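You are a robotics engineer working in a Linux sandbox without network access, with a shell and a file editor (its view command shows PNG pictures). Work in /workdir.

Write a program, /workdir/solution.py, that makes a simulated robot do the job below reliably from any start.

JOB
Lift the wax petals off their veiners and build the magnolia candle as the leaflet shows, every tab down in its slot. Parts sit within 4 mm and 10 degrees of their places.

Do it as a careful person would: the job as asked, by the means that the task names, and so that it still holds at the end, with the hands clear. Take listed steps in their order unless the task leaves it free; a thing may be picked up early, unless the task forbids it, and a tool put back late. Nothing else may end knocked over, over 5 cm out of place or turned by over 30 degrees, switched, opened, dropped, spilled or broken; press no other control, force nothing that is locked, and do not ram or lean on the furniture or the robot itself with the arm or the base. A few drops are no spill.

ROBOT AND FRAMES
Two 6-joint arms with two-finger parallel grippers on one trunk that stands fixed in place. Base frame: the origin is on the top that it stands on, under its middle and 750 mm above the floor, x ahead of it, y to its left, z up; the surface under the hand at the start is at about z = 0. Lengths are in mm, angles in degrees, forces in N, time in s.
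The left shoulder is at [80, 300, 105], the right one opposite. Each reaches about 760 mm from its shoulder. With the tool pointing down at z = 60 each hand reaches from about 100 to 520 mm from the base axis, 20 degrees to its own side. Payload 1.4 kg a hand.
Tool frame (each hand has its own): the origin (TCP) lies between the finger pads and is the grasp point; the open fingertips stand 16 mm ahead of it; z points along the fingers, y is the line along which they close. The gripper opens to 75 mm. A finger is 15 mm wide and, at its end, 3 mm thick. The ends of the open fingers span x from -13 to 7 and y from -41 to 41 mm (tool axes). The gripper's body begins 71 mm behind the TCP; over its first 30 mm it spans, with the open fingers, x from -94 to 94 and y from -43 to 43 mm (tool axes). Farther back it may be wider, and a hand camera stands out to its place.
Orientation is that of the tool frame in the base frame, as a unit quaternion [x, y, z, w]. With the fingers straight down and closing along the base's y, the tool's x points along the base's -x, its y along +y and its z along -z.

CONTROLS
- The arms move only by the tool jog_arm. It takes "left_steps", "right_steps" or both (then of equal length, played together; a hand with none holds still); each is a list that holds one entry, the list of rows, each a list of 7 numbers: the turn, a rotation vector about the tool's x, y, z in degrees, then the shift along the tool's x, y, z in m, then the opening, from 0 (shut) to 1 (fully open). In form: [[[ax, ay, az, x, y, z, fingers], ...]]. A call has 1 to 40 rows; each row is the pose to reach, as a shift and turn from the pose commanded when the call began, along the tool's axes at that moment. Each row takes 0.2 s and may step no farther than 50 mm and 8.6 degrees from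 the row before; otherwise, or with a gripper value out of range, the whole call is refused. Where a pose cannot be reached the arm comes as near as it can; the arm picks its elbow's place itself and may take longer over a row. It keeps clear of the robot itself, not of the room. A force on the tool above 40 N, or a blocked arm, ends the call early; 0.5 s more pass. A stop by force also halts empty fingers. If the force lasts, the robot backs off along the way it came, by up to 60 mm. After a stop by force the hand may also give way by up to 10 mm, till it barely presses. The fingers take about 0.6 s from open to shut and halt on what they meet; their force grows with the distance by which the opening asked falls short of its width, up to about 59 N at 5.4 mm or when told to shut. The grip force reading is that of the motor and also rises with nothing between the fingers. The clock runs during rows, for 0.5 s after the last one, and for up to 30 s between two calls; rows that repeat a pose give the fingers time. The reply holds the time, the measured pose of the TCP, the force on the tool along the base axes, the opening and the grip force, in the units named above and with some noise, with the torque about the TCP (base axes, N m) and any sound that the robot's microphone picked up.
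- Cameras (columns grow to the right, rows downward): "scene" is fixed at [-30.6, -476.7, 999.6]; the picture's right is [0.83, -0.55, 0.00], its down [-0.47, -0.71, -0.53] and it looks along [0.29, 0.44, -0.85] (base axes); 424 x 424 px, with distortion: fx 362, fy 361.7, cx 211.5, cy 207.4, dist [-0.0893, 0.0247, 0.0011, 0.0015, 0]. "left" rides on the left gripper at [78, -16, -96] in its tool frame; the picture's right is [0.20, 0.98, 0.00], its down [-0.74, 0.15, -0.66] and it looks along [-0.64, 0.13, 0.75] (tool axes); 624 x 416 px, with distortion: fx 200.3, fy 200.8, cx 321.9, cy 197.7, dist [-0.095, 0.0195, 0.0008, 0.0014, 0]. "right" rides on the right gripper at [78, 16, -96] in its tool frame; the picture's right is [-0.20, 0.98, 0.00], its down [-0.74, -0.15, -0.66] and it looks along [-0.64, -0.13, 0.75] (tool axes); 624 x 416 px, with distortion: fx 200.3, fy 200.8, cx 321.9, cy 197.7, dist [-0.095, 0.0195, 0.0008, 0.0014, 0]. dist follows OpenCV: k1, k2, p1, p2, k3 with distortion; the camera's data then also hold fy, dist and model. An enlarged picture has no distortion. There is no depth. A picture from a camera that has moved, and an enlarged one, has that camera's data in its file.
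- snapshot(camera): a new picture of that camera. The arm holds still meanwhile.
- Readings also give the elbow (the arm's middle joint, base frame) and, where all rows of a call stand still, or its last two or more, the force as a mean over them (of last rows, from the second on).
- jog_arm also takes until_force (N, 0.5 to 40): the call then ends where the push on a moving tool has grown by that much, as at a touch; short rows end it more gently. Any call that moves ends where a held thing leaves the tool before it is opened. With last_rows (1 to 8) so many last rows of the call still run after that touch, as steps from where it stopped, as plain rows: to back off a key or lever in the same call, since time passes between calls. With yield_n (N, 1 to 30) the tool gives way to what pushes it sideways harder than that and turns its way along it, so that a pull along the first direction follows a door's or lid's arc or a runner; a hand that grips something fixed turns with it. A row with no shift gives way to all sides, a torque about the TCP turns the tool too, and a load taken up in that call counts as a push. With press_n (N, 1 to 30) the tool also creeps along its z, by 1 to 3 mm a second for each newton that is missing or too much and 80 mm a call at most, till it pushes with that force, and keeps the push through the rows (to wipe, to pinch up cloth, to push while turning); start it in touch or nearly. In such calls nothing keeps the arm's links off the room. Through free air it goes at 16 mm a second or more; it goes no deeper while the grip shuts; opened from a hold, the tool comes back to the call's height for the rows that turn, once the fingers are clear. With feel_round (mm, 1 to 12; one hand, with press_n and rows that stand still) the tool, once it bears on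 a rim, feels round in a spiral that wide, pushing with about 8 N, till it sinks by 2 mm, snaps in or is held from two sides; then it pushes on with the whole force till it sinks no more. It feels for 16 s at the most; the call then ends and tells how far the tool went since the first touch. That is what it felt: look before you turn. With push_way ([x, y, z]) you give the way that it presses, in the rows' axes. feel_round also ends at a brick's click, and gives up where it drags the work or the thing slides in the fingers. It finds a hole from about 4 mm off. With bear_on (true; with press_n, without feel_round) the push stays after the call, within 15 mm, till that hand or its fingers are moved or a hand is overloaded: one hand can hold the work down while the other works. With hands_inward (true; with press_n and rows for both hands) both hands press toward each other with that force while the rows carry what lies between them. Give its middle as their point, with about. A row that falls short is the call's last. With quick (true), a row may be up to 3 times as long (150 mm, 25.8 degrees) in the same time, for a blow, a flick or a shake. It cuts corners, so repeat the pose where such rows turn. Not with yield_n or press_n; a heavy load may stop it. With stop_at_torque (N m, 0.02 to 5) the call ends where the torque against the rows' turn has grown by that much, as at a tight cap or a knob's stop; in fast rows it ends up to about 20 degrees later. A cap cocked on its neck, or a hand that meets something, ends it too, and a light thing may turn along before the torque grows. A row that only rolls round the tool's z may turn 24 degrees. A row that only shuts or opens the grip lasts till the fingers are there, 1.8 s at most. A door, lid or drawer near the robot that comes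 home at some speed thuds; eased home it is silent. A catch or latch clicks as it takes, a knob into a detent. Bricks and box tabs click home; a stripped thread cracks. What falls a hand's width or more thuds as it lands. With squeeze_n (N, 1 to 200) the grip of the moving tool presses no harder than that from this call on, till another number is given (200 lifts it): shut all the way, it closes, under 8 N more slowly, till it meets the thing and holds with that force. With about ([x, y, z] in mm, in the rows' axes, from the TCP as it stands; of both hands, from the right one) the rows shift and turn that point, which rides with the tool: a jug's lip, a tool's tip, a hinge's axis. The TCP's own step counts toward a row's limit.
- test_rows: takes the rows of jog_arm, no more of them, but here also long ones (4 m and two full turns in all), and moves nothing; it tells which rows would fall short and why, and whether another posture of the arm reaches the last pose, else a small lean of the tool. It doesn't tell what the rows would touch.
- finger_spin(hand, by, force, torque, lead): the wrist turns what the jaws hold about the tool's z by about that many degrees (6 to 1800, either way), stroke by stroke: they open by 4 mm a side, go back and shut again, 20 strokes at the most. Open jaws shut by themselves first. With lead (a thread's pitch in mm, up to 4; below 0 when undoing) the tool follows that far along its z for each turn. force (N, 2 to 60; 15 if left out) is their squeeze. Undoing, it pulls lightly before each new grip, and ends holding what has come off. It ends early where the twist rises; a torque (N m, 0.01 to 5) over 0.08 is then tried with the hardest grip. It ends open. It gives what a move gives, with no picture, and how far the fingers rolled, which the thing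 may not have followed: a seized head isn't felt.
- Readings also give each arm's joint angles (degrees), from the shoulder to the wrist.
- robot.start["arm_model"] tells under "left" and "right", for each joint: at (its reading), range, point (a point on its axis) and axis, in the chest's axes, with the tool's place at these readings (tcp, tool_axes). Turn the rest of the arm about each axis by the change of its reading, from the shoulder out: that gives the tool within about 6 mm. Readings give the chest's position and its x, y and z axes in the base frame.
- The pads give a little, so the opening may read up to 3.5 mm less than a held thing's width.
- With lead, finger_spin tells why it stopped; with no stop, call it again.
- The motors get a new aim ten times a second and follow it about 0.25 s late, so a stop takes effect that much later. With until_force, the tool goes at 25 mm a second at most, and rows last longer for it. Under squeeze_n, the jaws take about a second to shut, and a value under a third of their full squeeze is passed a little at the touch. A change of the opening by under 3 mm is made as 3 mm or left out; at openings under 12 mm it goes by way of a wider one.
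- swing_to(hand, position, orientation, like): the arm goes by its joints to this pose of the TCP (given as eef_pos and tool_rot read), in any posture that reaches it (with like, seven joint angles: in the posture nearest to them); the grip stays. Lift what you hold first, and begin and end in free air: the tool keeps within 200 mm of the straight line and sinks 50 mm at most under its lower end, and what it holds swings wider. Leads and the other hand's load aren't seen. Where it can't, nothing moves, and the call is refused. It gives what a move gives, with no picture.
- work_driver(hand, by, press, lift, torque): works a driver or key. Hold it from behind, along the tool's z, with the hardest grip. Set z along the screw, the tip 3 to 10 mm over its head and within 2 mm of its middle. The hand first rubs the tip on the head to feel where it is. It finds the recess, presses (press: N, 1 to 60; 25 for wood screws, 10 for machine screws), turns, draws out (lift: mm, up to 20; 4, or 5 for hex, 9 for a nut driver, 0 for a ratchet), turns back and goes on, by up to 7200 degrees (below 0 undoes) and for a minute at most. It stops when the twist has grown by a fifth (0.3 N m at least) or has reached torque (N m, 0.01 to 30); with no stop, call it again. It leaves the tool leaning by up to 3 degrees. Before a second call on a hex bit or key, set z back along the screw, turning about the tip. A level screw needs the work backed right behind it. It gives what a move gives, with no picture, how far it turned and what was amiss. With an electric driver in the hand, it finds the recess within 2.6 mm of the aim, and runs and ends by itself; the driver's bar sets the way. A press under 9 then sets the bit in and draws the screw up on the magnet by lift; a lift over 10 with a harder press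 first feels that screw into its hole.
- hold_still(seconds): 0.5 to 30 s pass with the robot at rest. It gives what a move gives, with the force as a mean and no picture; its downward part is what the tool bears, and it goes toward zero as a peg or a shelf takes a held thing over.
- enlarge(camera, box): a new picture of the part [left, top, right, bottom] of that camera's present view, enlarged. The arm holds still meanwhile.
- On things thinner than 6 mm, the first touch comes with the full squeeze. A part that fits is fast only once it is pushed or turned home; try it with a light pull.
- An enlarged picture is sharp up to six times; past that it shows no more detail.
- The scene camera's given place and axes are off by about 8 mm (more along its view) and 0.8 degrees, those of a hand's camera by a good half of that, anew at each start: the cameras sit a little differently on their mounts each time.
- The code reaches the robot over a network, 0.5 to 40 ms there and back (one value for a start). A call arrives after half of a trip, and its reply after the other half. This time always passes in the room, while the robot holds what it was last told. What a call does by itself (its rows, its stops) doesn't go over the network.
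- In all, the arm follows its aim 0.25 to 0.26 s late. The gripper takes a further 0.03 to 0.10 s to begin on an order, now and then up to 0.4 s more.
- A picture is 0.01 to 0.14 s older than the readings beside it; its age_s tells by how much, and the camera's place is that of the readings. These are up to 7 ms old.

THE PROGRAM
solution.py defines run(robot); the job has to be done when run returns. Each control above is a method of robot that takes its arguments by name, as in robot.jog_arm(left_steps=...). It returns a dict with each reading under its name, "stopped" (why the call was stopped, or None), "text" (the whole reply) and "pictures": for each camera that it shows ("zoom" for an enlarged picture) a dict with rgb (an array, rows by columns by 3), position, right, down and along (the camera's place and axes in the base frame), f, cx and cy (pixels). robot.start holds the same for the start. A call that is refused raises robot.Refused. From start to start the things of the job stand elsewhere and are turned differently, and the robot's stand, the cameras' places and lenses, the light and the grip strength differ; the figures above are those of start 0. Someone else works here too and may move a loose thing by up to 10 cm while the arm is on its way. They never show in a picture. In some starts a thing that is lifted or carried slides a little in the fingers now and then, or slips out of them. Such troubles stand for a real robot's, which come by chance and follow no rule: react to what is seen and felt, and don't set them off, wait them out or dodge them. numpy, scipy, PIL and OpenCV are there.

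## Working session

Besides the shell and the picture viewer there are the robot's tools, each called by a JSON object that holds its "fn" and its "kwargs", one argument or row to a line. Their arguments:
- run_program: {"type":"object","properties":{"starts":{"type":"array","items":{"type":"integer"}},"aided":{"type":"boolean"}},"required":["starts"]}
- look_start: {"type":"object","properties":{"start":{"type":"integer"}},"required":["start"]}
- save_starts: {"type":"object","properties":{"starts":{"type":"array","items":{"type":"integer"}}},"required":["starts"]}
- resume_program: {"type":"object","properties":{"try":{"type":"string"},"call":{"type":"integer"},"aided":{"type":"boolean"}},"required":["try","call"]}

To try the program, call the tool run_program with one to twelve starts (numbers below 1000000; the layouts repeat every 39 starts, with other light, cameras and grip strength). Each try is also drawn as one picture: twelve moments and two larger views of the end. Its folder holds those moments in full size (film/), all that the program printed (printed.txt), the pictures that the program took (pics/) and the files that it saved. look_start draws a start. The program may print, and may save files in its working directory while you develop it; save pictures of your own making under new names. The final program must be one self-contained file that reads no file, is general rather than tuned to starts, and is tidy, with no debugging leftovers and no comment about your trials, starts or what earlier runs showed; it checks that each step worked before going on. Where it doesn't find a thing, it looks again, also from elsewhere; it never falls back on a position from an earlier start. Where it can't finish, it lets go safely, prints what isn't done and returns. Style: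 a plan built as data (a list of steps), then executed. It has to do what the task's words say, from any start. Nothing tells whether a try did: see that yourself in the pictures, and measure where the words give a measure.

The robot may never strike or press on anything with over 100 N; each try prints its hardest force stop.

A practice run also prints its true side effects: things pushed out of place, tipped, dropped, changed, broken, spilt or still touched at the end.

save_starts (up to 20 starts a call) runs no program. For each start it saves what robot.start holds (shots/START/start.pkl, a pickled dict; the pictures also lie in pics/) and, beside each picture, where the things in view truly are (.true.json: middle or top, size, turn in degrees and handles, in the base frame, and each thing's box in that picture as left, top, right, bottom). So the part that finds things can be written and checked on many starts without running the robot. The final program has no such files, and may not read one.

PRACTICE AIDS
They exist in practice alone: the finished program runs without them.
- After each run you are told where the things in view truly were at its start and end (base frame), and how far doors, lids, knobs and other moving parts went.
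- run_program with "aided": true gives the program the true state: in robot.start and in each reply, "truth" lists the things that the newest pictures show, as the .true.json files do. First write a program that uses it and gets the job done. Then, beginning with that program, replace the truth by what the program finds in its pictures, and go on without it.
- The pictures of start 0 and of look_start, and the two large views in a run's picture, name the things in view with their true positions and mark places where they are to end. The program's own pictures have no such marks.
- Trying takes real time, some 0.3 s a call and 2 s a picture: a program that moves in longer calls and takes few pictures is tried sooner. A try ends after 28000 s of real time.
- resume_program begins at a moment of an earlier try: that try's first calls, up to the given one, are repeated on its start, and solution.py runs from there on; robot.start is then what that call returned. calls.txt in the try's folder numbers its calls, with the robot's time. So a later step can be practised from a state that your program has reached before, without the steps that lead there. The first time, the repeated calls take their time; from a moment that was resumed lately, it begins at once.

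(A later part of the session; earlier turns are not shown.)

```bash
cd /workdir; cat parts/h_workshop.py
```

```text
# ---------------------------------------------------------------- knowing the workplace

FOLDED = np.array([0, -25, 100, 84, 0, 0.0])
GOOD_FIT = {WHITE: 0.58, PINK: 0.58, HEART: 0.45}
FINGER_SIGHTINGS = {1: 30, 3: 55, 5: FULL_OPENING}     # the opening to show after so many sightings of the base
BASE_TIERS = ((64, 14), (42, 28), (26, 36))


@dataclass(eq=False)
class Part:
    kind: Kind
    estimate: Estimate          # in the robot's frame while loose, in the flower base's once in a slot
    slot: int = None
    inspected: bool = False

    @property
    def middle(self):
        return apply(self.estimate.pose, self.kind.middle)


class Workplace:
    """What is known of the table, and the ways to learn more. One arm works while the other is folded away."""

    def __init__(self, robot):
        self.arms = [Arm(robot, name) for name in SIDES]
        self.arm, self.room, self.base = self.arms[0], Room(), None
        self.parts, self.sightings, self.overviews, self.blanks = [], [], [], []
        self.searches = self.inspections = 0
        self.parking = {arm: FOLDED for arm in self.arms}
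        self.held = self.grip = None        # the part in hand, and its pose in the tool frame

    def loose(self, kind=None):
        return [part for part in self.parts if part.slot is None and kind in (None, part.kind)]

    def seated(self, kind=None):
        return [part for part in self.parts if part.slot is not None and kind in (None, part.kind)]

    def missing(self, kind):
        return len(SLOTS[kind]) - sum(part.kind is kind for part in self.parts)

    def placed(self, part):
        return part.estimate.pose if part.slot is None else self.base @ part.estimate.pose

    def bodies(self, but=None):
        return [(part.kind.mesh, self.placed(part)) for part in self.parts if part is not but]

    def in_hand(self):
        return [(self.held.kind.mesh, self.arm.tool() @ self.grip.pose)] if self.held else []

    def load(self):
        return apply(self.grip.pose, self.held.kind.mesh.vertices[::3]) if self.held else None

    def obstacles(self, arm, without=(), finished=False):
        """The map for one arm, leaving out some parts, or with the flower as it will be once it is finished."""
        heights = self.room.heights()
        for kind in SLOTS if finished else ():
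            for slot in range(len(SLOTS[kind])):
                stamp(heights, kind, self.base @ standing(kind, slot))
        for radius, height in BASE_TIERS if self.base is not None else ():
            tier = disc(self.base[:3, 3], radius)
            heights[tier] = np.maximum(heights[tier], height)
        for part in self.parts:
            if part not in without:
                stamp(heights, part.kind, self.placed(part))
        other, = (a for a in self.arms if a is not arm)
        elbow, wrist, tool = chain(other.side, self.parking[other])
        for point, radius in ((elbow, 75), (wrist, 75), (tool[:3, 3], 70)):
            heights[disc(point, radius)] = TALL
        return Obstacles(arm, heights)

    def travel(self, q):
        arm = self.arm
        route = self.obstacles(arm).route(q, max(arm.opening, arm.width), self.load()) if margin(q) > 0 else None
        if route is None:
            raise Setback(f"there is no free way for the {arm.name} arm")
        arm.follow(route)

    def reachable(self, arm, tools, opening):
        """Whether there is a free way to the first of these tool poses, and the robot would go on through the rest."""
        q = arm.solve(np.array(tools))
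        route = self.obstacles(arm).route(q[0], opening, self.load()) if margin(q).min() > 0 else None
        if route is None or body_room(arm.side, q, opening).min() > 30:
            return route is not None
        self.use(arm)
        if not self.held and arm.opening != opening:
            arm.set_fingers(opening)
        return arm.can_follow(route + list(q[1:]))

    def park(self):
        """Folds the working arm, as far to its own side as there is room."""
        arm, obstacles = self.arm, self.obstacles(self.arm)
        postures = FOLDED + np.outer([0, 20, 40], [arm.side, 0, 0, 0, 0, 0])
        free = np.minimum.accumulate(obstacles.in_transit(postures, FULL_OPENING)) > 30
        self.parking[arm] = postures[max(free.sum() - 1, 0)]
        if abs(arm.q - self.parking[arm]).max() > 3:
            self.travel(self.parking[arm])

    def use(self, arm):
        if arm is not self.arm:
            self.park()
            self.arm = arm
            arm.synchronise()       # a stop of the other arm changes this one's commanded pose too

    def fold_arms(self):
        for arm in self.arms:
            arm.synchronise()
            wide_view(arm)
            arm.follow(self.obstacles(arm).lifted(arm.q, 70) + [FOLDED])

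    def view(self, target, distances, aside=(0, 0), arms=None):
        """Brings a hand's camera over the target, or that far aside of it, as nearly as can be."""
        options = []
        for arm in [self.arm] if self.held else arms or self.arms:
            q, eyes = self.obstacles(arm).viewpoints(target, distances, FULL_OPENING, self.load())
            cost = angle_between(eyes - target, np.r_[aside, distances[0]]) / 4 + abs(q - arm.q).max(1) / 100
            cost += 1.5 * (arm is not self.arm) + np.maximum(abs(q[:, 0]) - 60, 0) / 20
            options += [(cost[k], arm, q[k]) for k in np.argsort(cost)[:3]]
        for _, arm, q in sorted(options, key=lambda option: option[0]):
            try:
                self.use(arm)
                arm.opening = 0 if self.held else FULL_OPENING
                return self.travel(q)
            except Setback:
                continue
        raise Setback("no camera can be brought over that place")

    def sight_base(self, expected):
        """Looks for the base from here, first where it is expected; says whether it was seen."""
        arm = self.arm
        for spots in (lambda: expected, lambda: lime_spots(wide_view(arm))[:3]):
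            for spot in spots():
                picture = close_view(arm, spot, 80)
                fit = find_base(picture, spot)
                if fit.score > 0.58 and angle_between(fit.pose[:3, 2], UP) < 14 and abs(fit.pose[2, 3]) < 50:
                    self.sightings.append(Sighting(picture, fit, True))
                    self.base = calibrate(self.arms, self.sightings, fit.pose if self.base is None else self.base)
                    return True
        return False

    def locate_base(self):
        for x, y in itertools.product((320, 230, 400), (80, -80, 240, -240)):
            self.view(np.array([x, y, 0.0]), (330, 400), arms=[self.arms[y < 0]])
            if self.sight_base([]):
                return self.arms.sort(key=lambda arm: -arm.side * self.base[1, 3])
        raise Setback("the flower base is nowhere to be seen")

    def calibrate_arm(self, which):
        """Shows the base to one arm's camera from postures as unlike as can be, and the fingers too."""
        arm, middle = self.arms[which], apply(self.base, BASE_MIDDLE)
        self.use(arm)
        q, eyes = self.obstacles(arm).viewpoints(middle, (170, 230, 300, 400), FULL_OPENING)
        usable = (angle_between(eyes - middle, UP) < 50) & (abs(q[:, 0]) < 88)
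        q, appeal = q[usable], -norm(eyes - middle)[usable] / 6
        novelty, seen = -norm(q[:, 3:] - [60, 0, 0]), 0
        for attempt in range(14):
            posture = q[(novelty + appeal).argmax()]
            unlike = norm((q - posture) * [2, 1.5, 1.5, 1.5, 1, 0.4])
            novelty = np.minimum(novelty, unlike) if attempt else unlike
            try:
                self.travel(posture)
            except Setback:
                continue
            if self.sight_base([apply(self.base, BASE_MIDDLE)]):
                seen += 1
                if seen in FINGER_SIGHTINGS:
                    self.sight_fingers(FINGER_SIGHTINGS[seen])
            if seen == 8:
                break
        if seen < 4:
            raise Setback(f"the {arm.name} arm has seen too little of the flower base")
        self.room = Room()
        for picture in self.overviews:
            self.room.carve(picture, bare_table(picture))

    def sight_fingers(self, opening):
        arm = self.arm
        arm.set_fingers(opening)
        picture = close_view(arm, apply(arm.tool(), [0, 0, -5]), 50)
        fit = find_fingers(picture)
        if fit.score > 0.5:
            self.sightings.append(Sighting(picture, fit, False))
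            self.base = calibrate(self.arms, self.sightings, self.base)
        self.overviews.append(wide_view(arm))
        arm.opening = FULL_OPENING

    def survey(self, which):
        """Maps one arm's half of the table, working outward from the base."""
        arm, (x, y) = self.arms[which], self.base[:2, 3]
        self.room.seen[disc((x, y), 72)] = 0
        for row, across in enumerate(a for a in np.arange(-400, 401, 160) * arm.side if (y + a) * arm.side > -50):
            for along in (-140, 120)[::(-1) ** row]:
                self.scan(np.array([x + along, y + across, 0]), arms=[arm])

    def search(self, kind):
        """Looks the table over again, from other places each time, until no part of this kind is missing."""
        self.blanks, self.searches = [], self.searches + 1
        aside = rot("z", 137 * self.searches)[:2, 0] * 70
        targets = list(self.base[:3, 3] + grid([-150, 0, 130], np.arange(-480, 481, 160), [0]))
        while targets and self.missing(kind):
            here = self.arm.tool()[:3, 3]
            self.scan(targets.pop(int(norm(np.array(targets) - here).argmin())), aside)

    def scan(self, target, aside=(0, 0), arms=None):
        """Maps what shows round a target, and looks closely at each patch of colour that isn't accounted for."""
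        try:
            self.view(target, (280, 340), aside, arms)
        except Setback:
            return
        picture = wide_view(self.arm)
        self.room.carve(picture, bare_table(picture))
        eye, spots = picture.camera[:3, 3], colour_spots(picture)
        for kind, place in sorted(spots, key=lambda spot: list(SLOTS).index(spot[0])):
            kinds = [k for k in {kind, WHITE if kind is PINK else kind} if self.missing(k)]
            alike = [(kind.mesh, self.placed(part)) for part in self.parts if part.kind is kind]
            known = picture.lookup(cover_of(picture, alike), place) < 1000
            tried = sum(norm(blank - place) < 25 for blank in self.blanks)
            on_table = (self.room.seen[disc(place, 60)] == 0).mean() > 0.15
            if kinds and on_table and not known and tried < 2 and angle_between(eye - place, UP) < 42:
                if not self.identify(kinds, place):
                    self.blanks.append(place)

    def fits_near(self, kind, place, pictures, others):
        """The best fit of a part on the table there and, close to the flower, of one that has fallen on it."""
        floors = (0, 18, 36) if norm(place[:2] - self.base[:2, 3]) < 100 else (0,)
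        return [find_part(kind, place, pictures, others, floor) for floor in floors]

    def identify(self, kinds, place):
        picture = close_view(self.arm, place, 60)
        self.room.carve(picture, bare_table(picture))
        fits = [Part(kind, fit) for kind in kinds for fit in self.fits_near(kind, place, [picture], self.bodies())]
        part = max(fits, key=lambda part: part.estimate.score)
        apart = all(norm(apply(self.placed(p), p.kind.middle) - part.middle) > 16 for p in self.parts)
        if part.estimate.score > GOOD_FIT[part.kind] and part.middle[2] < 75 and apart:
            self.parts.append(part)
            self.room.seen = np.minimum(self.room.seen, room_under(part.kind, part.estimate.pose))
            return True
        return False

    def measure(self, part, degrees, mm, least):
        """Fits a loose part anew from here, allowing for that much error. Where it was, it may be partly hidden."""
        kind, prior = part.kind, part.estimate.loosened(degrees, mm, part.kind.middle)
        picture = close_view(self.arm, apply(prior.pose, kind.mesh.vertices), 14)
        fit = track(picture, kind.whole, prior, cover_of(picture, self.bodies(part)), search_steps(mm))
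        as_expected = norm(apply(fit.pose, kind.middle) - part.middle) < 2 + mm
        if fit.score < (least if as_expected else GOOD_FIT[kind] - 0.1):
            raise Setback(f"the {kind.name} isn't where it was")
        part.estimate = fit

    def inspect(self, part, twice):
        """Looks down on a loose part, for its pose and the room round it; forgets it if it isn't there."""
        kind, place, others, pictures = part.kind, part.middle, self.bodies(part), []
        for aside in ((0, 0), rot("z", 137 * self.inspections)[:2, 0] * 110):
            self.view(place, (170, 220, 290), aside)
            pictures.insert(0, close_view(self.arm, place, 75))
            self.room.carve(pictures[0], bare_table(pictures[0]))
            covers = [cover_of(picture, others) for picture in pictures]
            fits = [refit(kind, part.estimate.loosened(3, 3, kind.middle), pictures, covers, search_steps(3)),
                    *self.fits_near(kind, place, pictures, others)]
            part.estimate = max(fits, key=lambda fit: fit.score)
            if part.estimate.score < 0.3 or part.estimate.score > GOOD_FIT[kind] + 0.1 and not twice:
                break
        self.inspections += 1
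        if part.estimate.score < GOOD_FIT[kind] - 0.08:
            self.parts.remove(part)
            return self.scan(place)
        self.room.seen = np.minimum(self.room.seen, room_under(kind, part.estimate.pose))
        part.inspected = True


def search_steps(mm):
    """Reaches for tracking something that may be about that far from where it is expected."""
    return (6, 5, 4, 2.5, 1.5, 0.8, 0.6, 0.6) if mm > 2 else (3, 2.5, 1.5, 0.8, 0.6, 0.6)
```

```bash
cd /workdir; cat parts/i_building.py
```

```text
# ---------------------------------------------------------------- handling the parts

SQUEEZE = 12.0
HOVER = 28.0
FLOWER_SHADOW = 215.0       # how far from its middle the finished flower can get in the hand's way
TOOL = np.eye(4)


def seating_error(kind, slot, T):
    """How far a part at T on the base stands above its seat, and lies off it in mm and in degrees."""
    error = inv(standing(kind, slot)) @ T
    turn = angle_between(error[:3, 2], UP) if kind is HEART else np.degrees(norm(to_twist(error)[:3]))
    foot, middle = (apply(error, point) - point for point in (kind.foot, kind.middle))
    return foot[2], norm(middle), turn


def sits_well(part):
    height, shift, turn = seating_error(part.kind, part.slot, part.estimate.pose)
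    return part.estimate.score > 0.3 and height < 2 and shift < 3.5 and turn < 7


def grasping_pose(kind, T, grasp, height=0.0):
    """The tool that far short of its grasp on a part at T, its fingertips clear of the table."""
    floor = min(apply(T, kind.mesh.vertices)[:, 2].min(), 3)
    tool = raised(T @ grasp.pose, above_table(T @ grasp.pose, grasp, floor))
    return pose(at=height * grasp.way_out(tool)) @ tool


@dataclass(eq=False)
class Reach:
    """A way to take a part or, with a stroke, to push it along the table."""
    cost: float
    part: Part
    arm: Arm
    grasp: Grasp
    stroke: np.ndarray = None


class Chooser(Workplace):
    """Decides which part to take next, and how."""

    def __init__(self, robot):
        super().__init__(robot)
        self.planner = None
        self.failures = []      # (the part's place, arm, tool pose) of each reach that came to nothing

    def taken(self, kind):
        return frozenset(part.slot for part in self.seated(kind))

    def resting_places(self, kind):
        """Poses in which a part could be set down, on open table within reach."""
        heights = self.obstacles(self.arm).heights
        heights[disc(self.base[:3, 3], 90)] = TALL
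        room = open_room(heights)
        spots, appeal = [], np.minimum(room, 70) - norm(CELL_CENTRES - self.base[:2, 3]) / 10
        appeal[(room < 48) | (CELL_CENTRES[..., 0] < 130)] = -np.inf
        while len(spots) < 12 and appeal.max() > -np.inf:
            spots.append(np.r_[CELL_CENTRES.reshape(-1, 2)[appeal.argmax()], 0])
            appeal[disc(spots[-1], 70)] = -np.inf
        R = np.concatenate([rot("z", np.arange(0, 360, 30 if tilt else 360)) @ rot("y", tilt)
                            for tilt in kind.rest_tilts[:2]])
        return np.concatenate([resting(kind, R, spot) for spot in spots])

    def replan(self, kind):
        self.planner = Planner(kind, self.base, self.resting_places(kind),
                               {arm: self.obstacles(arm, finished=True) for arm in self.arms},
                               {arm: self.obstacles(arm, self.seated()) for arm in self.arms})

    def failures_at(self, part):
        place = apply(self.placed(part), part.kind.middle)
        return [(arm, tool) for spot, arm, tool in self.failures if norm(spot - place) < 25]

    def on_flower(self, part):
        return part.slot is None and norm(part.middle[:2] - self.base[:2, 3]) < 75 and part.middle[2] > 16

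    def rating(self, reach):
        """A reach's cost: more for a change of arms and for likeness to those that failed, less if it frees the flower."""
        tool = self.placed(reach.part) @ reach.grasp.pose
        cost = reach.cost + 0.3 * (reach.arm is not self.arm) - 8 * self.on_flower(reach.part)
        for arm, failed in self.failures_at(reach.part):
            change = inv(failed) @ tool
            same_spot = norm(apply(change, FINGER_TIP * UP) - FINGER_TIP * UP) < 12 and abs(change[1, 1]) > 0.9
            same_posture = arm is reach.arm and np.trace(change[:3, :3]) > 2.8
            cost += 0.3 + 2 * same_spot + 2 * same_posture
        return cost

    def grasp_costs(self, part, poses, finished=False):
        """By arm, grasp and pose: the cost of that grasp on the part, were it at that pose, and the turn that gives it."""
        maps = [self.obstacles(arm, [part], finished) for arm in self.arms]
        table = np.array([[table_cost(m, part.kind, poses, grasp) for grasp in GRASPS[part.kind]] for m in maps])
        return table[:, :, 0], table[:, :, 1].astype(int)

    def hemmed_in(self, part):
        """Whether a loose part would be hard to take once the flower stands."""
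        if norm(part.middle - self.base[:3, 3]) > FLOWER_SHADOW:
            return False
        own = [[grasp.cost] for grasp in GRASPS[part.kind]]
        now, later = ((self.grasp_costs(part, part.estimate.pose[None], finished)[0] + own).min()
                      for finished in (False, True))
        return later > max(1.5, min(now + 0.7, 20))

    def drawings(self, kind):
        """Ways to take a part out of its slot, if one sits badly or is better stood in another."""
        planner, taken = self.planner, self.taken(kind)
        cost, slot, costs = planner.restanding(taken)
        for part in self.seated(kind):
            if not sits_well(part):
                cost, slot = -np.inf, part.slot
                costs = planner.work[taken - {slot}][..., slot] + planner.taking
        if not cost < planner.adding(taken) - 0.01:
            return []
        part = next(part for part in self.seated(kind) if part.slot == slot)
        return [Reach(costs[a, g], part, arm,
                      grasp.turned(SPINS[kind][slot_cost(planner.flower_maps[arm], kind, self.base, grasp)[1][slot]]))
                for a, arm in enumerate(self.arms) for g, grasp in enumerate(GRASPS[kind])]

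    def takings(self, part, onward):
        costs, spins = (table[..., 0] for table in self.grasp_costs(part, part.estimate.pose[None]))
        return [Reach(costs[a, g] + onward[a, g], part, arm, grasp.turned(SPINS[part.kind][spins[a, g]]))
                for a, arm in enumerate(self.arms) for g, grasp in enumerate(GRASPS[part.kind])]

    def pushings(self, part, onward):
        """Ways to push a part to where it is easier to take, or at least toward the open table."""
        T, reaches = part.estimate.pose, []
        ends = pose(at=SHOVES) @ (T if part.kind is HEART else come_to_rest(part.kind, T))
        afterwards = (self.grasp_costs(part, ends)[0] + onward[..., None]).min((0, 1))
        to_go = lambda places: norm(places[..., None, :2] - self.planner.rests[:, :2, 3]).min(-1)
        astray = (to_go(part.middle + SHOVES) - to_go(part.middle)) / 20
        afterwards = np.minimum(afterwards + astray / 4, onward.min() + 13 + astray)
        hollow_up = part.kind is not HEART and angle_between(T[2, :3], rot("y", part.kind.rest_tilts[0])[2]) < 10
        for arm, grasp in itertools.product(self.arms, [PUSHING, DRAGGING] if hollow_up else [PUSHING]):
            obstacles = self.obstacles(arm, [part])
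            costs, starts, strokes = pushes(obstacles, part.kind, T, grasp)
            costs += afterwards + np.maximum(60 - open_room(obstacles.heights)[cells(part.middle + SHOVES)], 0) / 25
            reaches += [Reach(costs[k], part, arm, grasp.turned(inv(T) @ starts[k]), strokes[k])
                        for k in np.ndindex(costs.shape)]
        return reaches

    def choose(self, kind, parts):
        """The cheapest reach, for one of these loose parts or for a seated one, to which there is a free way."""
        self.replan(kind)
        onward = self.planner.taking + np.minimum(self.planner.values(self.taken(kind))[0], 400)
        reaches = [] if any(map(self.on_flower, parts)) else self.drawings(kind)
        if not reaches:
            reaches = [reach for part in parts for reach in self.takings(part, onward)]
            if any(map(self.on_flower, parts)) or min(map(self.rating, reaches), default=0) > onward.min() + PUSHING.cost:
                reaches += [reach for part in parts for reach in self.pushings(part, onward)]
        for reach in sorted((reach for reach in reaches if reach.cost < np.inf), key=self.rating)[:60]:
            tools = [grasping_pose(kind, self.placed(reach.part), reach.grasp, height) for height in (HOVER, 0)]
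            tools += [] if reach.stroke is None else [pose(at=reach.stroke) @ tools[-1]]
            if self.reachable(reach.arm, tools, reach.grasp.opening):
                return reach
        for part in parts:
            part.inspected = False
        raise Setback(f"no {kind.name} can be taken")


class Builder(Chooser):
    """Takes parts, carries them and seats them."""

    def __init__(self, robot):
        super().__init__(robot)
        self.grasp = None                   # the one meant for the part in hand
        self.flower = self.target = None    # the base as the hand sees it, and the seat aimed at on it
        self.missed = []                    # places that the part in hand didn't get to
        self.base_in_doubt = self.flower_in_doubt = False
        self.unfound = dict.fromkeys(SLOTS, 0)      # parts whose search can wait until the others are seated

    def take_stock(self, kind):
        """Makes sure that every part of a kind is found, and that the loose ones have been looked at closely."""
        if self.flower_in_doubt and self.seated():
            self.review(self.seated())
        self.flower_in_doubt = False
        wanted = lambda: self.missing(kind) > (self.unfound[kind] if self.loose(kind) else 0)
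        for _ in range(3):
            if wanted():
                self.search(kind)
            for part in [part for part in self.loose(kind) if not part.inspected]:
                self.inspect(part, twice=bool(self.failures_at(part)))
            for part in list(filter(self.on_flower, self.loose(kind))):
                self.assign_slot(part)
            if not wanted() and all(part.inspected for part in self.loose(kind)):
                break
        self.unfound[kind] = self.missing(kind)

    def assign_slot(self, part):
        """Takes a part that was found on the flower for seated, if its tab is in a free slot."""
        kind, T = part.kind, inv(self.base) @ part.estimate.pose
        for slot in set(range(len(SLOTS[kind]))) - self.taken(kind):
            height, shift, turn = seating_error(kind, slot, T)
            if height < 9 and shift < 12 and turn < 15:
                part.slot, part.estimate.pose, part.inspected = slot, T, False
                return self.review([part])

    def fetch(self, kind, parts):
        """Takes a part in hand, or only pushes one to where it can be taken."""
        reach = self.choose(kind, parts)
        part, T = reach.part, self.placed(reach.part)
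        self.failures.append((apply(T, kind.middle), reach.arm, T @ reach.grasp.pose))
        self.use(reach.arm)
        if part.slot is not None:
            self.draw_out(part, reach.grasp)
        elif reach.stroke is None:
            self.approach(part, reach.grasp)
            self.close_on(part, reach.grasp, part.estimate.pose)
        else:
            self.approach(part, reach.grasp)
            return (self.push if reach.grasp.opening == PUSHING.opening else self.drag)(part, reach.stroke)
        self.failures.pop()

    def approach(self, part, grasp):
        """Lowers the open fingers to their place at a loose part, measuring it anew on the way."""
        arm = self.arm
        tool = lambda height: grasping_pose(part.kind, part.estimate.pose, grasp, height)
        part.inspected = False
        arm.set_fingers(grasp.opening)
        self.travel(arm.solve(tool(HOVER)))
        self.measure(part, 2, 3, 0.28)
        arm.move(TOOL, tool(9))
        arm.expect(TOOL, tool(9), 8)
        arm.settle(TOOL, tool(9), [3, 3, 3, 2, 2, 3], tries=2)
        self.measure(part, 0.4, 0.9, 0.1)
        arm.move(TOOL, tool(0))
        arm.expect(TOOL, tool(0), 8)
        arm.settle(TOOL, tool(0), [2, 2, 2, 1.2, 1.2, 0.7], tries=4)
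        arm.expect(TOOL, tool(0), 6 if grasp.tab_axis == 1 else 3.5)

    def push(self, part, stroke):
        arm = self.arm
        path = pose(at=np.outer([0.25, 0.5, 0.75, 1, 1 - 5 / norm(stroke)], stroke)) @ arm.tool()
        for tool in path:
            arm.move(TOOL, tool, pace=4)
            arm.expect(TOOL, tool, 8)
        part.estimate.pose = pose(at=stroke - 10 * unit(stroke)) @ part.estimate.pose
        self.rise(pace=7)

    def drag(self, part, stroke):
        arm = self.arm
        for shares in (np.zeros(14), [0, 0, 0, 0.25, 0.5, 0.75, 1]):
            path = arm.solve(pose(at=np.outer(shares, stroke)) @ arm.tool())
            arm.follow(list(path), pace=5, rest=0, press_n=2, push_way=(-arm.tool()[2, :3]).tolist())
            arm.synchronise()
        part.estimate.pose = pose(at=0.7 * stroke) @ part.estimate.pose
        self.rise(pace=7)

    def draw_out(self, part, grasp):
        arm = self.arm
        self.flower = guess(self.base, 1, 2.5, BASE_MIDDLE)
        arm.set_fingers(grasp.width + 7)
        self.travel(arm.solve(raised(self.placed(part) @ grasp.pose, HOVER)))
        for height in (12, 4, 0):
            self.see_flower(apply(self.flower.pose @ part.estimate.pose, part.kind.mesh.vertices))
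            goal = raised(self.flower.pose @ part.estimate.pose @ grasp.pose, height)
            arm.move(TOOL, goal)
            arm.settle(TOOL, goal, [1.5, 1.5, 1.5, 0.7, 0.7, 1])
        self.close_on(part, grasp, self.flower.pose @ part.estimate.pose)

    def close_on(self, part, grasp, T):
        """Shuts the fingers on a part at T, lifts it and measures how it is held."""
        arm = self.arm
        self.grasp = replace(grasp, pose=inv(T) @ arm.tool()).as_held()
        self.grip = guess(inv(self.grasp.pose), 2, 1.5, part.kind.middle)
        arm.set_fingers(0, squeeze_n=SQUEEZE)
        if self.slipped() or not -5 < arm.width - grasp.width < (3 if grasp.for_slots else 7):
            raise Setback(f"the fingers missed the {part.kind.name}")
        self.parts.remove(part)
        self.held, self.missed = part, []
        arm.follow(self.obstacles(arm).lifted(arm.q, HOVER, self.load()), pace=7)
        self.see_held(close_view(arm, apply(arm.tool(), self.load()), 14), part.kind.mesh, 6, self.bodies())

    def slipped(self):
        return self.arm.width < 0.45 * self.grasp.width

    def see_held(self, picture, mesh, degrees, others):
        """Measures the held part, which should have moved between the pads by no more than about that much."""
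        arm, kind = self.arm, self.held.kind
        if self.slipped():
            raise Setback(f"the {kind.name} has slipped from the fingers")
        cover, best = cover_for(kind, picture, others), None
        for swing, slack in [(0, degrees)] + [(swing, 10) for swing in (0, -14, 14, -28, 28, -45, 45)]:
            prior = Estimate(pose(rot("y", swing), [0, 0, 10]) @ pose(at=[0, 0, -10]) @ self.grip.pose, self.grip.cov)
            prior = prior.loosened([slack / 2, slack, slack / 2], slack / 3, inv(prior.pose)[:3, 3])
            fit = track(picture, [(mesh, TOOL)], Estimate(arm.tool() @ prior.pose, prior.cov), cover, search_steps(slack))
            best = fit if best is None or fit.score > max(best.score + 0.12, 0.45) else best
            if best.score > 0.6:
                break
        if best.score < 0.3:
            raise Setback(f"the {kind.name} can't be made out between the fingers")
        self.grip = Estimate(inv(arm.tool()) @ best.pose, best.cov, best.score)

    def crowns(self, but=None):
        return [(part.kind.crown, self.flower.pose @ part.estimate.pose) for part in self.seated() if part is not but]

    def see_flower(self, also):
        """Measures the base by its own edges and by the parts in it, in a picture that also shows these points."""
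        arm, flower = self.arm, self.flower
        rim = apply(flower.pose, rot("z", np.arange(0, 360, 45))[:, :, 0] * 50 + BASE_MIDDLE)
        picture = close_view(arm, np.r_[rim, also], 8)
        others = [(part.kind.crown, flower.pose @ part.estimate.pose) for part in self.seated() if not sits_well(part)]
        fit = track(picture, self.flower_body(), flower.loosened(0.4, 1, BASE_MIDDLE),
                    cover_of(picture, others + self.in_hand()), search_steps(3 * (flower.score == 0)))
        if fit.score < 0.25:
            self.base_in_doubt = True
            raise Setback("the flower can't be made out")
        self.flower = fit
        self.shift_base(fit.pose, 0.1 * (fit.score > 0.4))
        return picture

    def flower_body(self):
        return BASE_BODY + [(part.kind.crown, part.estimate.pose) for part in self.seated() if sits_well(part)]

    def shift_base(self, T, share):
        """The base stands loose: takes it to have gone that share of the way along the table to T."""
        change = inv(self.base) @ T
        shift = apply(change, BASE_MIDDLE) * [1, 1, 0]
        self.base = self.base @ pose(rot("z", share * heading(change)), share * shift)

    def refind_base(self):
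        """Looks for the flower from above, as it may have been moved."""
        middle, body = apply(self.base, BASE_MIDDLE), self.flower_body()
        for aside in ((-40, 0), (0, 90), (0, -90)):
            self.view(middle, (240, 300), aside)
            for spot in [middle] + lime_spots(wide_view(self.arm))[:3]:
                picture = close_view(self.arm, spot, 110)
                cover = cover_of(picture, self.in_hand())
                starts = [guess(self.base, 1, 2.5, BASE_MIDDLE)]
                starts += [guess(T, 2, 3, BASE_MIDDLE) for T in find_base(picture, spot).pose @ FIFTHS]
                fit = max((track(picture, body, start, cover, search_steps(3)) for start in starts),
                          key=lambda fit: fit.score - abs(heading(inv(self.base) @ fit.pose)) / 2000)
                if fit.score > 0.45:
                    self.shift_base(fit.pose, 1)
                    return self.replan(self.planner.kind)

    def deliver(self, for_slots=True):
        """Takes the held part to the best place to which there is a free way: a slot, or the table."""
        arm, kind = self.arm, self.held.kind
        for_slots = for_slots and self.grasp.for_slots and len(self.missed) < 4
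        grasp = replace(self.grasp, pose=inv(self.grip.pose), width=arm.width, give=8, for_slots=for_slots)
        for slot, goal in self.planner.destinations(arm, grasp, self.taken(kind), self.missed):
            if self.reachable(arm, raised(goal @ grasp.pose, [HOVER, 1]), arm.width):
                self.missed.append(apply(goal, kind.middle))
                return self.set_down(goal, grasp) if slot is None else self.insert(slot, goal)
        raise Setback(f"there is nowhere to put the {kind.name} as it is held")

    def set_down(self, goal, grasp):
        arm, kind = self.arm, self.held.kind
        tool = raised(goal @ grasp.pose, max(1.0, above_table(goal @ grasp.pose, grasp)))
        self.travel(arm.solve(raised(goal @ grasp.pose, HOVER)))
        arm.move(TOOL, tool, pace=6)
        arm.settle(TOOL, tool, [3, 3, 3, 3, 3, 0.8], tries=3)
        self.let_go(grasp.opening, guess(goal, 8, 4, kind.middle), None)
        if grasp.endwise:
            arm.move(TOOL, tool @ WITHDRAWN, pace=4)
        self.rise(pace=7)

    def let_go(self, opening, estimate, slot):
        part, self.held = self.held, None
        part.estimate, part.slot = estimate, slot
        self.parts.append(part)
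        self.arm.set_fingers(opening)

    def rise(self, pace):
        arm = self.arm
        arm.follow(self.obstacles(arm).lifted(arm.q, HOVER, self.load()), pace)

    def foot(self):
        """The end of the held part's tab, in the tool frame."""
        return self.grip.pose @ pose(at=self.held.kind.foot)

    def over_mouth(self, height, outward=0.0):
        return self.flower.pose @ self.target @ pose(at=self.held.kind.foot + [outward, 0, SLOT_DEPTH + height])

    def height(self):
        """Of the tab's end over the slot's mouth."""
        return (inv(self.over_mouth(0)) @ self.arm.tool() @ self.foot())[2, 3]

    def look(self, mesh):
        picture = self.see_flower(apply(self.arm.tool(), self.load()))
        self.see_held(picture, mesh, 2, self.crowns())
        return picture

    def tab_shows(self, picture):
        """Whether the end of the held part's tab is in sight, as it can't be in a slot."""
        kind, T = self.held.kind, self.arm.tool() @ self.grip.pose
        end = apply(T, kind.foot + grid([0], [-3, 0, 3], [1, 2.5]))
        end = end[picture.lookup(cover_of(picture, self.crowns() + [(kind.crown, T)]), end) > 1000]
        return len(end) > 3 and picture.lookup(likeness(picture, kind), end).mean() > 0.5

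    def insert(self, slot, seat):
        """Lines the tab up over the slot by sight, enters it, pushes it to the bottom and lets go."""
        arm, part = self.arm, self.held
        self.flower, self.target = guess(self.base, 1, 2.5, BASE_MIDDLE), inv(self.planner.base) @ seat
        q = arm.solve(raised(self.base @ self.target @ inv(self.grip.pose), HOVER))
        self.travel(([q] + self.obstacles(arm).lifted(q, 40 * bool(self.seated()), self.load()))[-1])
        for height in (16, 4)[not self.seated():]:
            self.look(part.kind.mesh)
            arm.move(self.foot(), self.over_mouth(height))
        if not any(self.enter(outward) for outward in (0, 0.8, -0.8)):
            raise Setback(f"the {part.kind.name} didn't enter its slot")
        self.push_home()
        self.let_go(arm.width + 6, Estimate(inv(self.flower.pose) @ arm.tool() @ self.grip.pose, self.grip.cov), slot)
        self.rise(pace=7)
        if self.check_seated([part]):
            self.review([part])

    def enter(self, outward):
        """Lines the tab up and lowers it by the shoulder alone, which keeps it on course; says whether it went in."""
        arm, kind, tolerance = self.arm, self.held.kind, np.array([1.5, 1.5, 2, 0.45, 0.45, 1.2])
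        for attempt in range(5):
            self.look(kind.mesh)
            rate = arm.rates(self.foot())[3:, 1]
            start = pose(at=rate * np.clip(self.height(), 2.5, 5) / rate[2]) @ self.over_mouth(0, outward)
            if (abs(arm.miss(self.foot(), start)) <= tolerance * (1.3 + 0.2 * attempt)).all():
                break
            arm.settle(self.foot(), start, tolerance)
        arm.follow([arm.q - np.eye(6)[1] * (self.height() + 4) / rate[2]], pace=3, rest=1)
        self.look(kind.crown)
        if -2.8 < self.height() < -0.6:
            arm.move(self.foot(), self.over_mouth(-6), pace=3)
            self.look(kind.crown)
        if self.height() > -2.8:
            arm.move(self.foot(), self.over_mouth(4, outward), pace=4)
            return False
        return True

    def push_home(self):
        kind = self.held.kind
        for beyond, left in ((1, 1), (1.5, 1.2), (2.5, 1.8), (3.5, 2.5)):
            self.arm.move(self.foot(), self.over_mouth(-SLOT_DEPTH - beyond), pace=3)
            picture = self.look(kind.crown)
            if self.height() < left - SLOT_DEPTH:
                if self.tab_shows(picture):
                    raise Setback(f"the {kind.name} has gone down beside its slot")
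                return
        raise Setback(f"the {kind.name} won't go down in its slot")

    def check_seated(self, parts):
        """Measures how these parts stand on the base; returns those that aren't seen to sit well."""
        picture = self.see_flower(np.concatenate([apply(self.flower.pose @ part.estimate.pose, part.kind.mesh.vertices)
                                                  for part in parts]))
        for part in parts:
            kind, cover = part.kind, cover_of(picture, self.crowns(part))
            priors = [guess(self.flower.pose @ standing(kind, part.slot), 1.5, 0.7, kind.foot),
                      guess(self.flower.pose @ part.estimate.pose, 5, 2.5, kind.foot)]
            near, far = (track(picture, [(kind.crown, TOOL)], prior, cover, search_steps(3)) for prior in priors)
            fit = far if far.score > max(near.score + 0.12, 0.45) else near
            part.estimate = Estimate(inv(self.flower.pose) @ fit.pose, fit.cov, fit.score)
            if sits_well(part):
                part.estimate.pose = standing(kind, part.slot)
        return [part for part in parts if not sits_well(part)]

    def review(self, parts):
        """Looks at seated parts from several sides until each is seen to sit well; forgets those that are gone."""
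        best = {part: Estimate(part.estimate.pose, part.estimate.cov) for part in parts}
        for aside in ((-60, 0), (0, 90), (0, -90)):
            self.view(apply(self.base, BASE_MIDDLE), (200, 250, 300), aside)
            self.flower = guess(self.base, 1, 2.5, BASE_MIDDLE)
            parts = self.check_seated(parts)
            best = {part: max(best[part], part.estimate, key=lambda fit: fit.score) for part in parts}
            if not parts:
                return
        for part in parts:
            part.estimate = best[part]
            if part.estimate.score < 0.3:
                self.parts.remove(part)

    def seat(self, kind, count):
        """Moves parts of this kind until that many of them sit well in their slots."""
        for _ in range(8):
            if not self.held:
                if len(self.seated(kind)) >= count and all(map(sits_well, self.seated(kind))):
                    return
                self.take_stock(kind)
                self.fetch(kind, self.loose(kind))
            if self.held:
                self.deliver(for_slots=self.held.kind is kind)
        raise Setback(f"the {kind.name} is still not seated")

    def make_room(self, kind):
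        """Moves the parts of a kind that the flower would hem in out into the open, or the last white one to a slot."""
        for _ in range(8):
            if not self.held:
                self.take_stock(kind)
                parts = list(filter(self.hemmed_in, self.loose(kind)))
                if not parts:
                    return
                self.fetch(kind, parts)
            if self.held:
                self.deliver(for_slots=self.held.kind is WHITE and not any(map(self.hemmed_in, self.loose())))

    def check_layers(self, *kinds):
        """Looks the flower over, and seats anew what has come out of place."""
        if not self.held:
            self.review(self.seated())
        for kind in sorted(kinds, key=lambda kind: not (self.held and self.held.kind is kind)):
            self.seat(kind, len(SLOTS[kind]))

    def back_off(self):
        """After a setback: gives up a hold that has failed, and takes the hand up into free air."""
        arm, self.flower_in_doubt = self.arm, True
        if self.held:
            arm.set_fingers(0)
            self.held = None if self.slipped() else self.held
        if not self.held and arm.opening == 0:
            arm.set_fingers(self.grasp.opening)
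        self.rise(pace=10)
        if self.base_in_doubt:
            self.base_in_doubt = False
            self.refind_base()

    def clear_hands(self):
        if self.held:
            self.deliver(for_slots=False)
        self.park()


# ---------------------------------------------------------------- the plan

@dataclass
class Step:
    name: str
    action: object
    arguments: tuple = ()
    tries: int = 3
    needed: bool = True


def seating_steps(kind):
    total = len(SLOTS[kind])
    return [Step(f"seat {kind.name} {count} of {total}", Builder.seat, (kind, count), tries=16)
            for count in range(1, total + 1)]


PLAN = [
    Step("fold the arms out of the way", Builder.fold_arms),
    Step("find the flower base", Builder.locate_base),
    Step("calibrate the nearer arm", Builder.calibrate_arm, (0,)),
    Step("calibrate the farther arm", Builder.calibrate_arm, (1,)),
    Step("survey the farther arm's side", Builder.survey, (1,)),
    Step("survey the nearer arm's side", Builder.survey, (0,)),
    *(Step(f"move any {kind.name} out of the flower's way", Builder.make_room, (kind,), tries=5, needed=False)
      for kind in (PINK, HEART, WHITE)),
    *seating_steps(WHITE),
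    Step("check the white petals", Builder.check_layers, (WHITE,), tries=8),
    *seating_steps(HEART),
    *seating_steps(PINK),
    Step("check the whole flower", Builder.check_layers, (WHITE, HEART, PINK), tries=8),
    Step("take the hands clear", Builder.clear_hands),
]


def carry_out(builder, step):
    """Tries a step until it works; says whether it did."""
    for attempt in range(step.tries):
        try:
            if attempt:
                builder.back_off()
            step.action(builder, *step.arguments)
            return True
        except Setback as setback:
            print(f"{step.name}: {setback}")
    return False


def run(robot):
    builder = Builder(robot)
    for done, step in enumerate(PLAN):
        if carry_out(builder, step):
            continue
        carry_out(builder, Step("back off", Builder.back_off))
        if step.needed:
            carry_out(builder, PLAN[-1])
            print("Not done: " + "; ".join(step.name for step in PLAN[done:-1]))
            return
    print("The magnolia candle is built.")
```

```bash
cd /workdir; cat parts/a_geometry.py parts/b_arm.py
```

```text
"""Builds the magnolia candle: white petals, then the heart, then pink petals.

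The hand cameras fit shape models to the outlines that they see. That calibrates the arms on
the flower base, finds the parts, and measures each held part against its slot before it goes in.
Lengths are in mm and angles in degrees; a pose is a 4 x 4 matrix, a twist is (radians, mm).
"""
import functools
import itertools
from dataclasses import dataclass, replace

import cv2
import numpy as np
from scipy.interpolate import CubicSpline
from scipy.ndimage import gaussian_filter1d
from scipy.optimize import least_squares
from scipy.spatial.transform import Rotation

cv2.setNumThreads(1)


class Setback(Exception):
    """A step went wrong in a way that a fresh look and another try may mend."""


# ---------------------------------------------------------------- geometry

DOWN = np.diag([-1.0, 1.0, -1.0])
UP = np.array([0.0, 0.0, 1.0])


def rot(axis, degrees):
    angle = np.radians(np.asarray(degrees, float))
    i = "xyz".index(axis)
    j, k = (i + 1) % 3, (i + 2) % 3
    R = np.zeros(angle.shape + (3, 3))
    R[..., i, i] = 1
    R[..., j, j] = R[..., k, k] = np.cos(angle)
    R[..., k, j] = np.sin(angle)
    R[..., j, k] = -R[..., k, j]
    return R


def pose(R=np.eye(3), at=(0, 0, 0)):
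    at = np.asarray(at, float)
    T = np.zeros(np.broadcast_shapes(R.shape[:-2], at.shape[:-1]) + (4, 4))
    T[..., :3, :3], T[..., :3, 3], T[..., 3, 3] = R, at, 1
    return T


def inv(T):
    R = np.swapaxes(T[..., :3, :3], -1, -2)
    return pose(R, -(R @ T[..., :3, 3:])[..., 0])


def apply(T, points):
    """Maps one point or a list of points through one pose or a stack of poses."""
    points = np.asarray(points, float)
    if points.ndim == 1:
        return T[..., :3, :3] @ points + T[..., :3, 3]
    return points @ np.swapaxes(T[..., :3, :3], -1, -2) + T[..., None, :3, 3]


def raised(T, height):
    return pose(at=np.multiply.outer(height, UP)) @ T


def from_twist(twist):
    return pose(Rotation.from_rotvec(twist[..., :3]).as_matrix(), twist[..., 3:])


def to_twist(T):
    return np.concatenate([Rotation.from_matrix(T[..., :3, :3]).as_rotvec(), T[..., :3, 3]], -1)


def adjoint(T):
    """Carries a twist from the frame T to the frame in which T is given."""
    R = T[:3, :3]
    return np.block([[R, np.zeros((3, 3))], [np.cross(T[:3, 3], R.T).T, R]])


def spread(degrees, mm):
    """Covariance of a twist, from its standard deviations."""
    return np.diag(np.r_[np.radians(degrees) * np.ones(3), mm * np.ones(3)] ** 2)


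def norm(v):
    return np.linalg.norm(v, axis=-1)


def unit(v):
    return v / np.maximum(norm(v), 1e-9)[..., None]


def angle_between(a, b):
    return np.degrees(np.arccos(np.clip((unit(a) * unit(b)).sum(-1), -1, 1)))


def heading(T):
    return np.degrees(np.arctan2(T[..., 1, 0], T[..., 0, 0]))


def grid(*axes):
    """All combinations of the given values, one row each."""
    return np.stack(np.meshgrid(*axes, indexing="ij"), -1).reshape(-1, len(axes)).astype(float)


# ---------------------------------------------------------------- arms

SIDES = {"left": 1.0, "right": -1.0}
UPPER_ARM, FOREARM, WRIST = 264.0, np.array([245.0, 0, 60]), 74.0
WRIST_TO_TCP = np.array([44.0, 0, 166.3])
JOINT_LOW = np.array([-140.0, -60, 2, -88, -75, -118])
JOINT_HIGH = np.array([140.0, 118, 170, 88, 75, 118])
FULL_OPENING = 75.0
JOINT_SCATTER = 0.12        # how far friction lets a joint stop from where it was sent
JOINT_SETS = np.array(list(itertools.product([False, True], repeat=6)))


def chain(side, q):
    """Elbow, wrist and tool pose at the joint angles q."""
    R = rot("z", q[..., 0])
    shoulder = [60, 300 * side, 105] + R @ [20, 0, 0]
    R = R @ rot("y", q[..., 1])
    elbow = shoulder + R @ [0, 0, UPPER_ARM]
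    R = R @ rot("y", q[..., 2] - 90)
    wrist = elbow + R @ FOREARM
    R = R @ rot("y", q[..., 3] - 90)
    wrist = wrist - R @ [0, 0, WRIST]
    R = R @ rot("x", q[..., 4]) @ DOWN @ rot("z", q[..., 5])
    return elbow, wrist, pose(R, wrist + R @ WRIST_TO_TCP)


def forward(side, q):
    return chain(side, q)[2]


def inverse(side, T):
    """Joint angles for the tool pose T; NaN where it is out of reach."""
    x, y, z = np.moveaxis(apply(T, -WRIST_TO_TCP) - [60, 300 * side, 105], -1, 0)
    yaw = np.arctan2(y, x)
    Q = rot("z", -np.degrees(yaw)) @ T[..., :3, :3] @ DOWN
    lean = np.arctan2(Q[..., 0, 2], Q[..., 2, 2])
    out, up = np.hypot(x, y) - 20 + WRIST * np.sin(lean), z + WRIST * np.cos(lean)
    forearm = norm(FOREARM)
    cosine = (out ** 2 + up ** 2 - UPPER_ARM ** 2 - forearm ** 2) / (2 * UPPER_ARM * forearm)
    bend = np.arccos(np.where(abs(cosine) <= 1, cosine, np.nan))
    lift = np.arctan2(out, up) - np.arctan2(forearm * np.sin(bend), UPPER_ARM + forearm * cosine)
    elbow = bend + np.arctan2(FOREARM[2], FOREARM[0])
    return np.degrees(np.stack([yaw, lift, elbow, lean + np.pi - lift - elbow,
                                np.arcsin(np.clip(-Q[..., 1, 2], -1, 1)),
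                                -np.arctan2(Q[..., 1, 0], Q[..., 1, 1])], -1))


def margin(q):
    """Degrees left before the nearest joint limit."""
    return np.nan_to_num(np.minimum(q - JOINT_LOW, JOINT_HIGH - q).min(-1), nan=-99.0)


def camera_pose(data):
    return pose(np.c_[data["right"], data["down"], data["along"]], data["position"])


class Arm:
    """One arm. Joint angles are as the motors read them, poses are calibrated."""

    def __init__(self, robot, name):
        self.robot, self.name, self.side = robot, name, SIDES[name]
        self.offsets, self.mount_error = np.zeros(6), np.zeros(6)
        self.band_bias, self.balance = np.zeros((2, 6)), np.ones(3, np.float32)
        self.opening = FULL_OPENING
        self.read(robot.start)
        self.command, self.in_step = self.q, False
        self.lens = robot.start["pictures"][name]
        self.nominal_mount = inv(forward(self.side, self.q)) @ camera_pose(self.lens)

    def read(self, reply):
        s, j = self.side, reply[self.name + "_joint angles"]
        q = np.array([-s * j[0], j[1], j[3], j[4], s * (j[5] - 90), -s * j[6]])
        tcp = forward(s, q)[:3, 3]
        J = (forward(s, q + 0.01 * np.eye(6))[:, :3, 3] - tcp) / 0.01
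        self.q = q + J @ np.linalg.solve(J.T @ J + 4 * np.eye(3), reply[self.name + "_eef_pos"] - tcp)
        self.width = reply[self.name + "_gripper_width"]

    @property
    def mount(self):
        return self.nominal_mount @ from_twist(self.mount_error)

    def tool(self, q=None):
        return forward(self.side, (self.q if q is None else q) + self.offsets)

    def solve(self, T):
        return inverse(self.side, T) - self.offsets

    def band(self, q, direction):
        """How far the command must lead each joint for it to move against its friction."""
        reach = norm(chain(self.side, q)[1][..., :2] - [60, 300 * self.side])
        half = np.zeros_like(q) + [0.36, 0, 0.75, 0.7, 0.65, 0.58]
        half[..., 1] = np.clip(0.1 + 0.0026 * reach, 0.5, 1.5)
        bias = self.band_bias
        return direction * (half + (bias[0] - bias[1]) / 2) + bias.mean(0)

    def synchronise(self):
        """Makes the robot's commanded pose known: the pose where the arm stands. If it can't, the next move will."""
        T, s = forward(self.side, self.q), self.side
        q = self.command = self.q
        try:
            self.read(self.robot.swing_to(
                hand=self.name, position=T[:3, 3].tolist(),
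                orientation=Rotation.from_matrix(T[:3, :3]).as_quat().tolist(),
                like=[float(a) for a in (-s * q[0], q[1], 0, q[2], q[3], 90 + s * q[4], -s * q[5])]))
            self.in_step = True
        except self.robot.Refused:
            self.in_step = False
            self.read(self.robot.hold_still(seconds=0.5))

    def as_rows(self, commands):
        twists = to_twist(inv(forward(self.side, self.command)) @ forward(self.side, commands))
        turns = np.degrees(twists[:, :3])
        for before, turn in zip(turns, turns[1:]):      # goes on past half a turn
            turn -= 360 * unit(turn) * (norm(turn - before) > 180)
        rows = np.c_[turns, twists[:, 3:] / 1000, np.full(len(turns), self.opening / FULL_OPENING)]
        return {self.name + "_steps": [rows.tolist()]}

    def can_follow(self, waypoints):
        """Asks the robot, which keeps clear of itself, whether it would go all the way through these waypoints."""
        legs = [np.linspace(a, b, int(self.steps(a, b, 20, 6)) + 2) for a, b in zip([self.q, *waypoints], waypoints)]
        path = np.concatenate([leg + self.band(leg, np.sign(leg[-1] - leg[0])) for leg in legs])
        path = np.clip(path[np.linspace(0, len(path) - 1, 40).astype(int)], JOINT_LOW + 0.5, JOINT_HIGH - 0.5)
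        try:
            return "would meet" not in self.robot.test_rows(**self.as_rows(path))["text"]
        except self.robot.Refused:
            return True

    def send(self, commands, **options):
        """Plays joint commands as rows; raises Setback if the robot didn't follow them all."""
        rows = []
        for a, b in zip([self.command, *commands], commands):
            parts = int(self.steps(a, b, 44, 8.0) + 1)
            rows += list(np.linspace(a, b, parts + 1)[1:])
        for first in range(0, len(rows), 21):
            chunk = np.array(rows[first:first + 21])
            try:
                reply = self.robot.jog_arm(**self.as_rows(chunk), **options)
            except self.robot.Refused as refusal:
                self.synchronise()
                raise Setback(f"a move was refused: {refusal}")
            self.read(reply)
            self.command = chunk[-1]
            if reply["stopped"] or "short by" in reply["text"]:
                self.synchronise()
                raise Setback(f"the {self.name} arm stopped short: {reply['stopped']}")

    def steps(self, a, b, mm, degrees):
        """Length of the joint move from a to b, in steps of at most the given size."""
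        T = forward(self.side, np.linspace(a, b, 5))
        twists = to_twist(inv(T[:-1]) @ T[1:])
        return 4 * max(norm(twists[:, 3:]).max() / mm, np.degrees(norm(twists[:, :3])).max() / degrees)

    def follow(self, waypoints, pace=36.0, rest=2, **options):
        """Moves through joint waypoints at up to pace mm a row, leading each joint by its friction."""
        start, commands, direction = self.q, [], np.zeros(6)
        for a, b in zip([start, *waypoints], waypoints):
            direction = np.where(abs(b - a) > 0.02, np.sign(b - a), direction)
            parts = int(self.steps(a, b, pace, min(7.0, pace / 2.5)) + 1)
            path = np.linspace(a, b, parts + 1)[1 if commands else 0:]
            commands += list(path + self.band(path, direction))
        self.send(commands + commands[-1:] * rest, **options)
        moved = (direction != 0) & (abs(self.q - start) > 0.08) & (rest > 0)
        lag = np.clip(self.command - self.q - self.band(self.q, direction), -0.3, 0.3)
        self.band_bias[0] += 0.35 * lag * (moved & (direction > 0))
        self.band_bias[1] += 0.35 * lag * (moved & (direction < 0))
        self.band_bias = np.clip(self.band_bias, -0.5, 0.5)
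        if not self.in_step:
            self.synchronise()

    def rates(self, frame):
        """Turn and shift of a frame that rides on the tool, per degree of each joint, in base axes."""
        here, moved = self.tool() @ frame, self.tool(self.q + 0.01 * np.eye(6)) @ frame
        turns = Rotation.from_matrix(moved[:, :3, :3] @ here[:3, :3].T).as_rotvec(degrees=True)
        return np.c_[turns, moved[:, :3, 3] - here[:3, 3]].T / 0.01

    def miss(self, frame, goal):
        """Turn (degrees) and shift that would bring a frame on the tool to its goal."""
        here = self.tool() @ frame
        turn = Rotation.from_matrix(goal[:3, :3] @ here[:3, :3].T).as_rotvec(degrees=True)
        return np.r_[turn, goal[:3, 3] - here[:3, 3]]

    def correction(self, frame, goal, tolerance):
        """The joint move that best mends the miss, given that every joint that moves adds scatter."""
        J, miss = self.rates(frame) / tolerance[:, None], self.miss(frame, goal) / tolerance
        sets = J * JOINT_SETS[:, None, :]
        moves = np.linalg.pinv(sets) @ miss
        moves = np.clip(self.q + moves, JOINT_LOW + 1.5, JOINT_HIGH - 1.5) - self.q
        cost = norm(moves @ J.T - miss) ** 2 + JOINT_SCATTER ** 2 * (sets ** 2).sum((1, 2))
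        best = cost[1:].argmin() + 1
        return moves[best] * JOINT_SETS[best]

    def settle(self, frame, goal, tolerance, tries=6):
        """Nudges a frame on the tool to within tolerance (turns, then shifts) of its goal."""
        tolerance, shove = np.asarray(tolerance, float), np.zeros(6)
        for _ in range(tries):
            if (abs(self.miss(frame, goal)) <= tolerance).all():
                return
            before, move = self.q, self.correction(frame, goal, tolerance)
            self.follow([before + move + np.sign(move) * (shove - 0.04) * (abs(move) > 0.04)], pace=6, rest=1)
            shove = np.where((abs(move) > 0.02) & (abs(self.q - before) < 0.04), shove + 0.1, 0)
            self.expect(frame, goal, 6)

    def expect(self, frame, goal, mm):
        if norm(self.miss(frame, goal)[3:]) > mm:
            raise Setback(f"something is in the {self.name} hand's way")

    def move(self, frame, goal, pace=8):
        """A short move that takes a frame on the tool to its goal."""
        q = self.solve(goal @ inv(frame))
        if margin(q) < -1.5:
            raise Setback(f"the {self.name} arm can't reach that pose")
        self.follow([np.clip(q, JOINT_LOW + 1.2, JOINT_HIGH - 1.2)], pace, rest=1)

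    def set_fingers(self, opening, **options):
        self.opening = float(np.clip(opening, 0, FULL_OPENING))
        self.send([self.q + self.band(self.q, 0)] * 6, **options)
```

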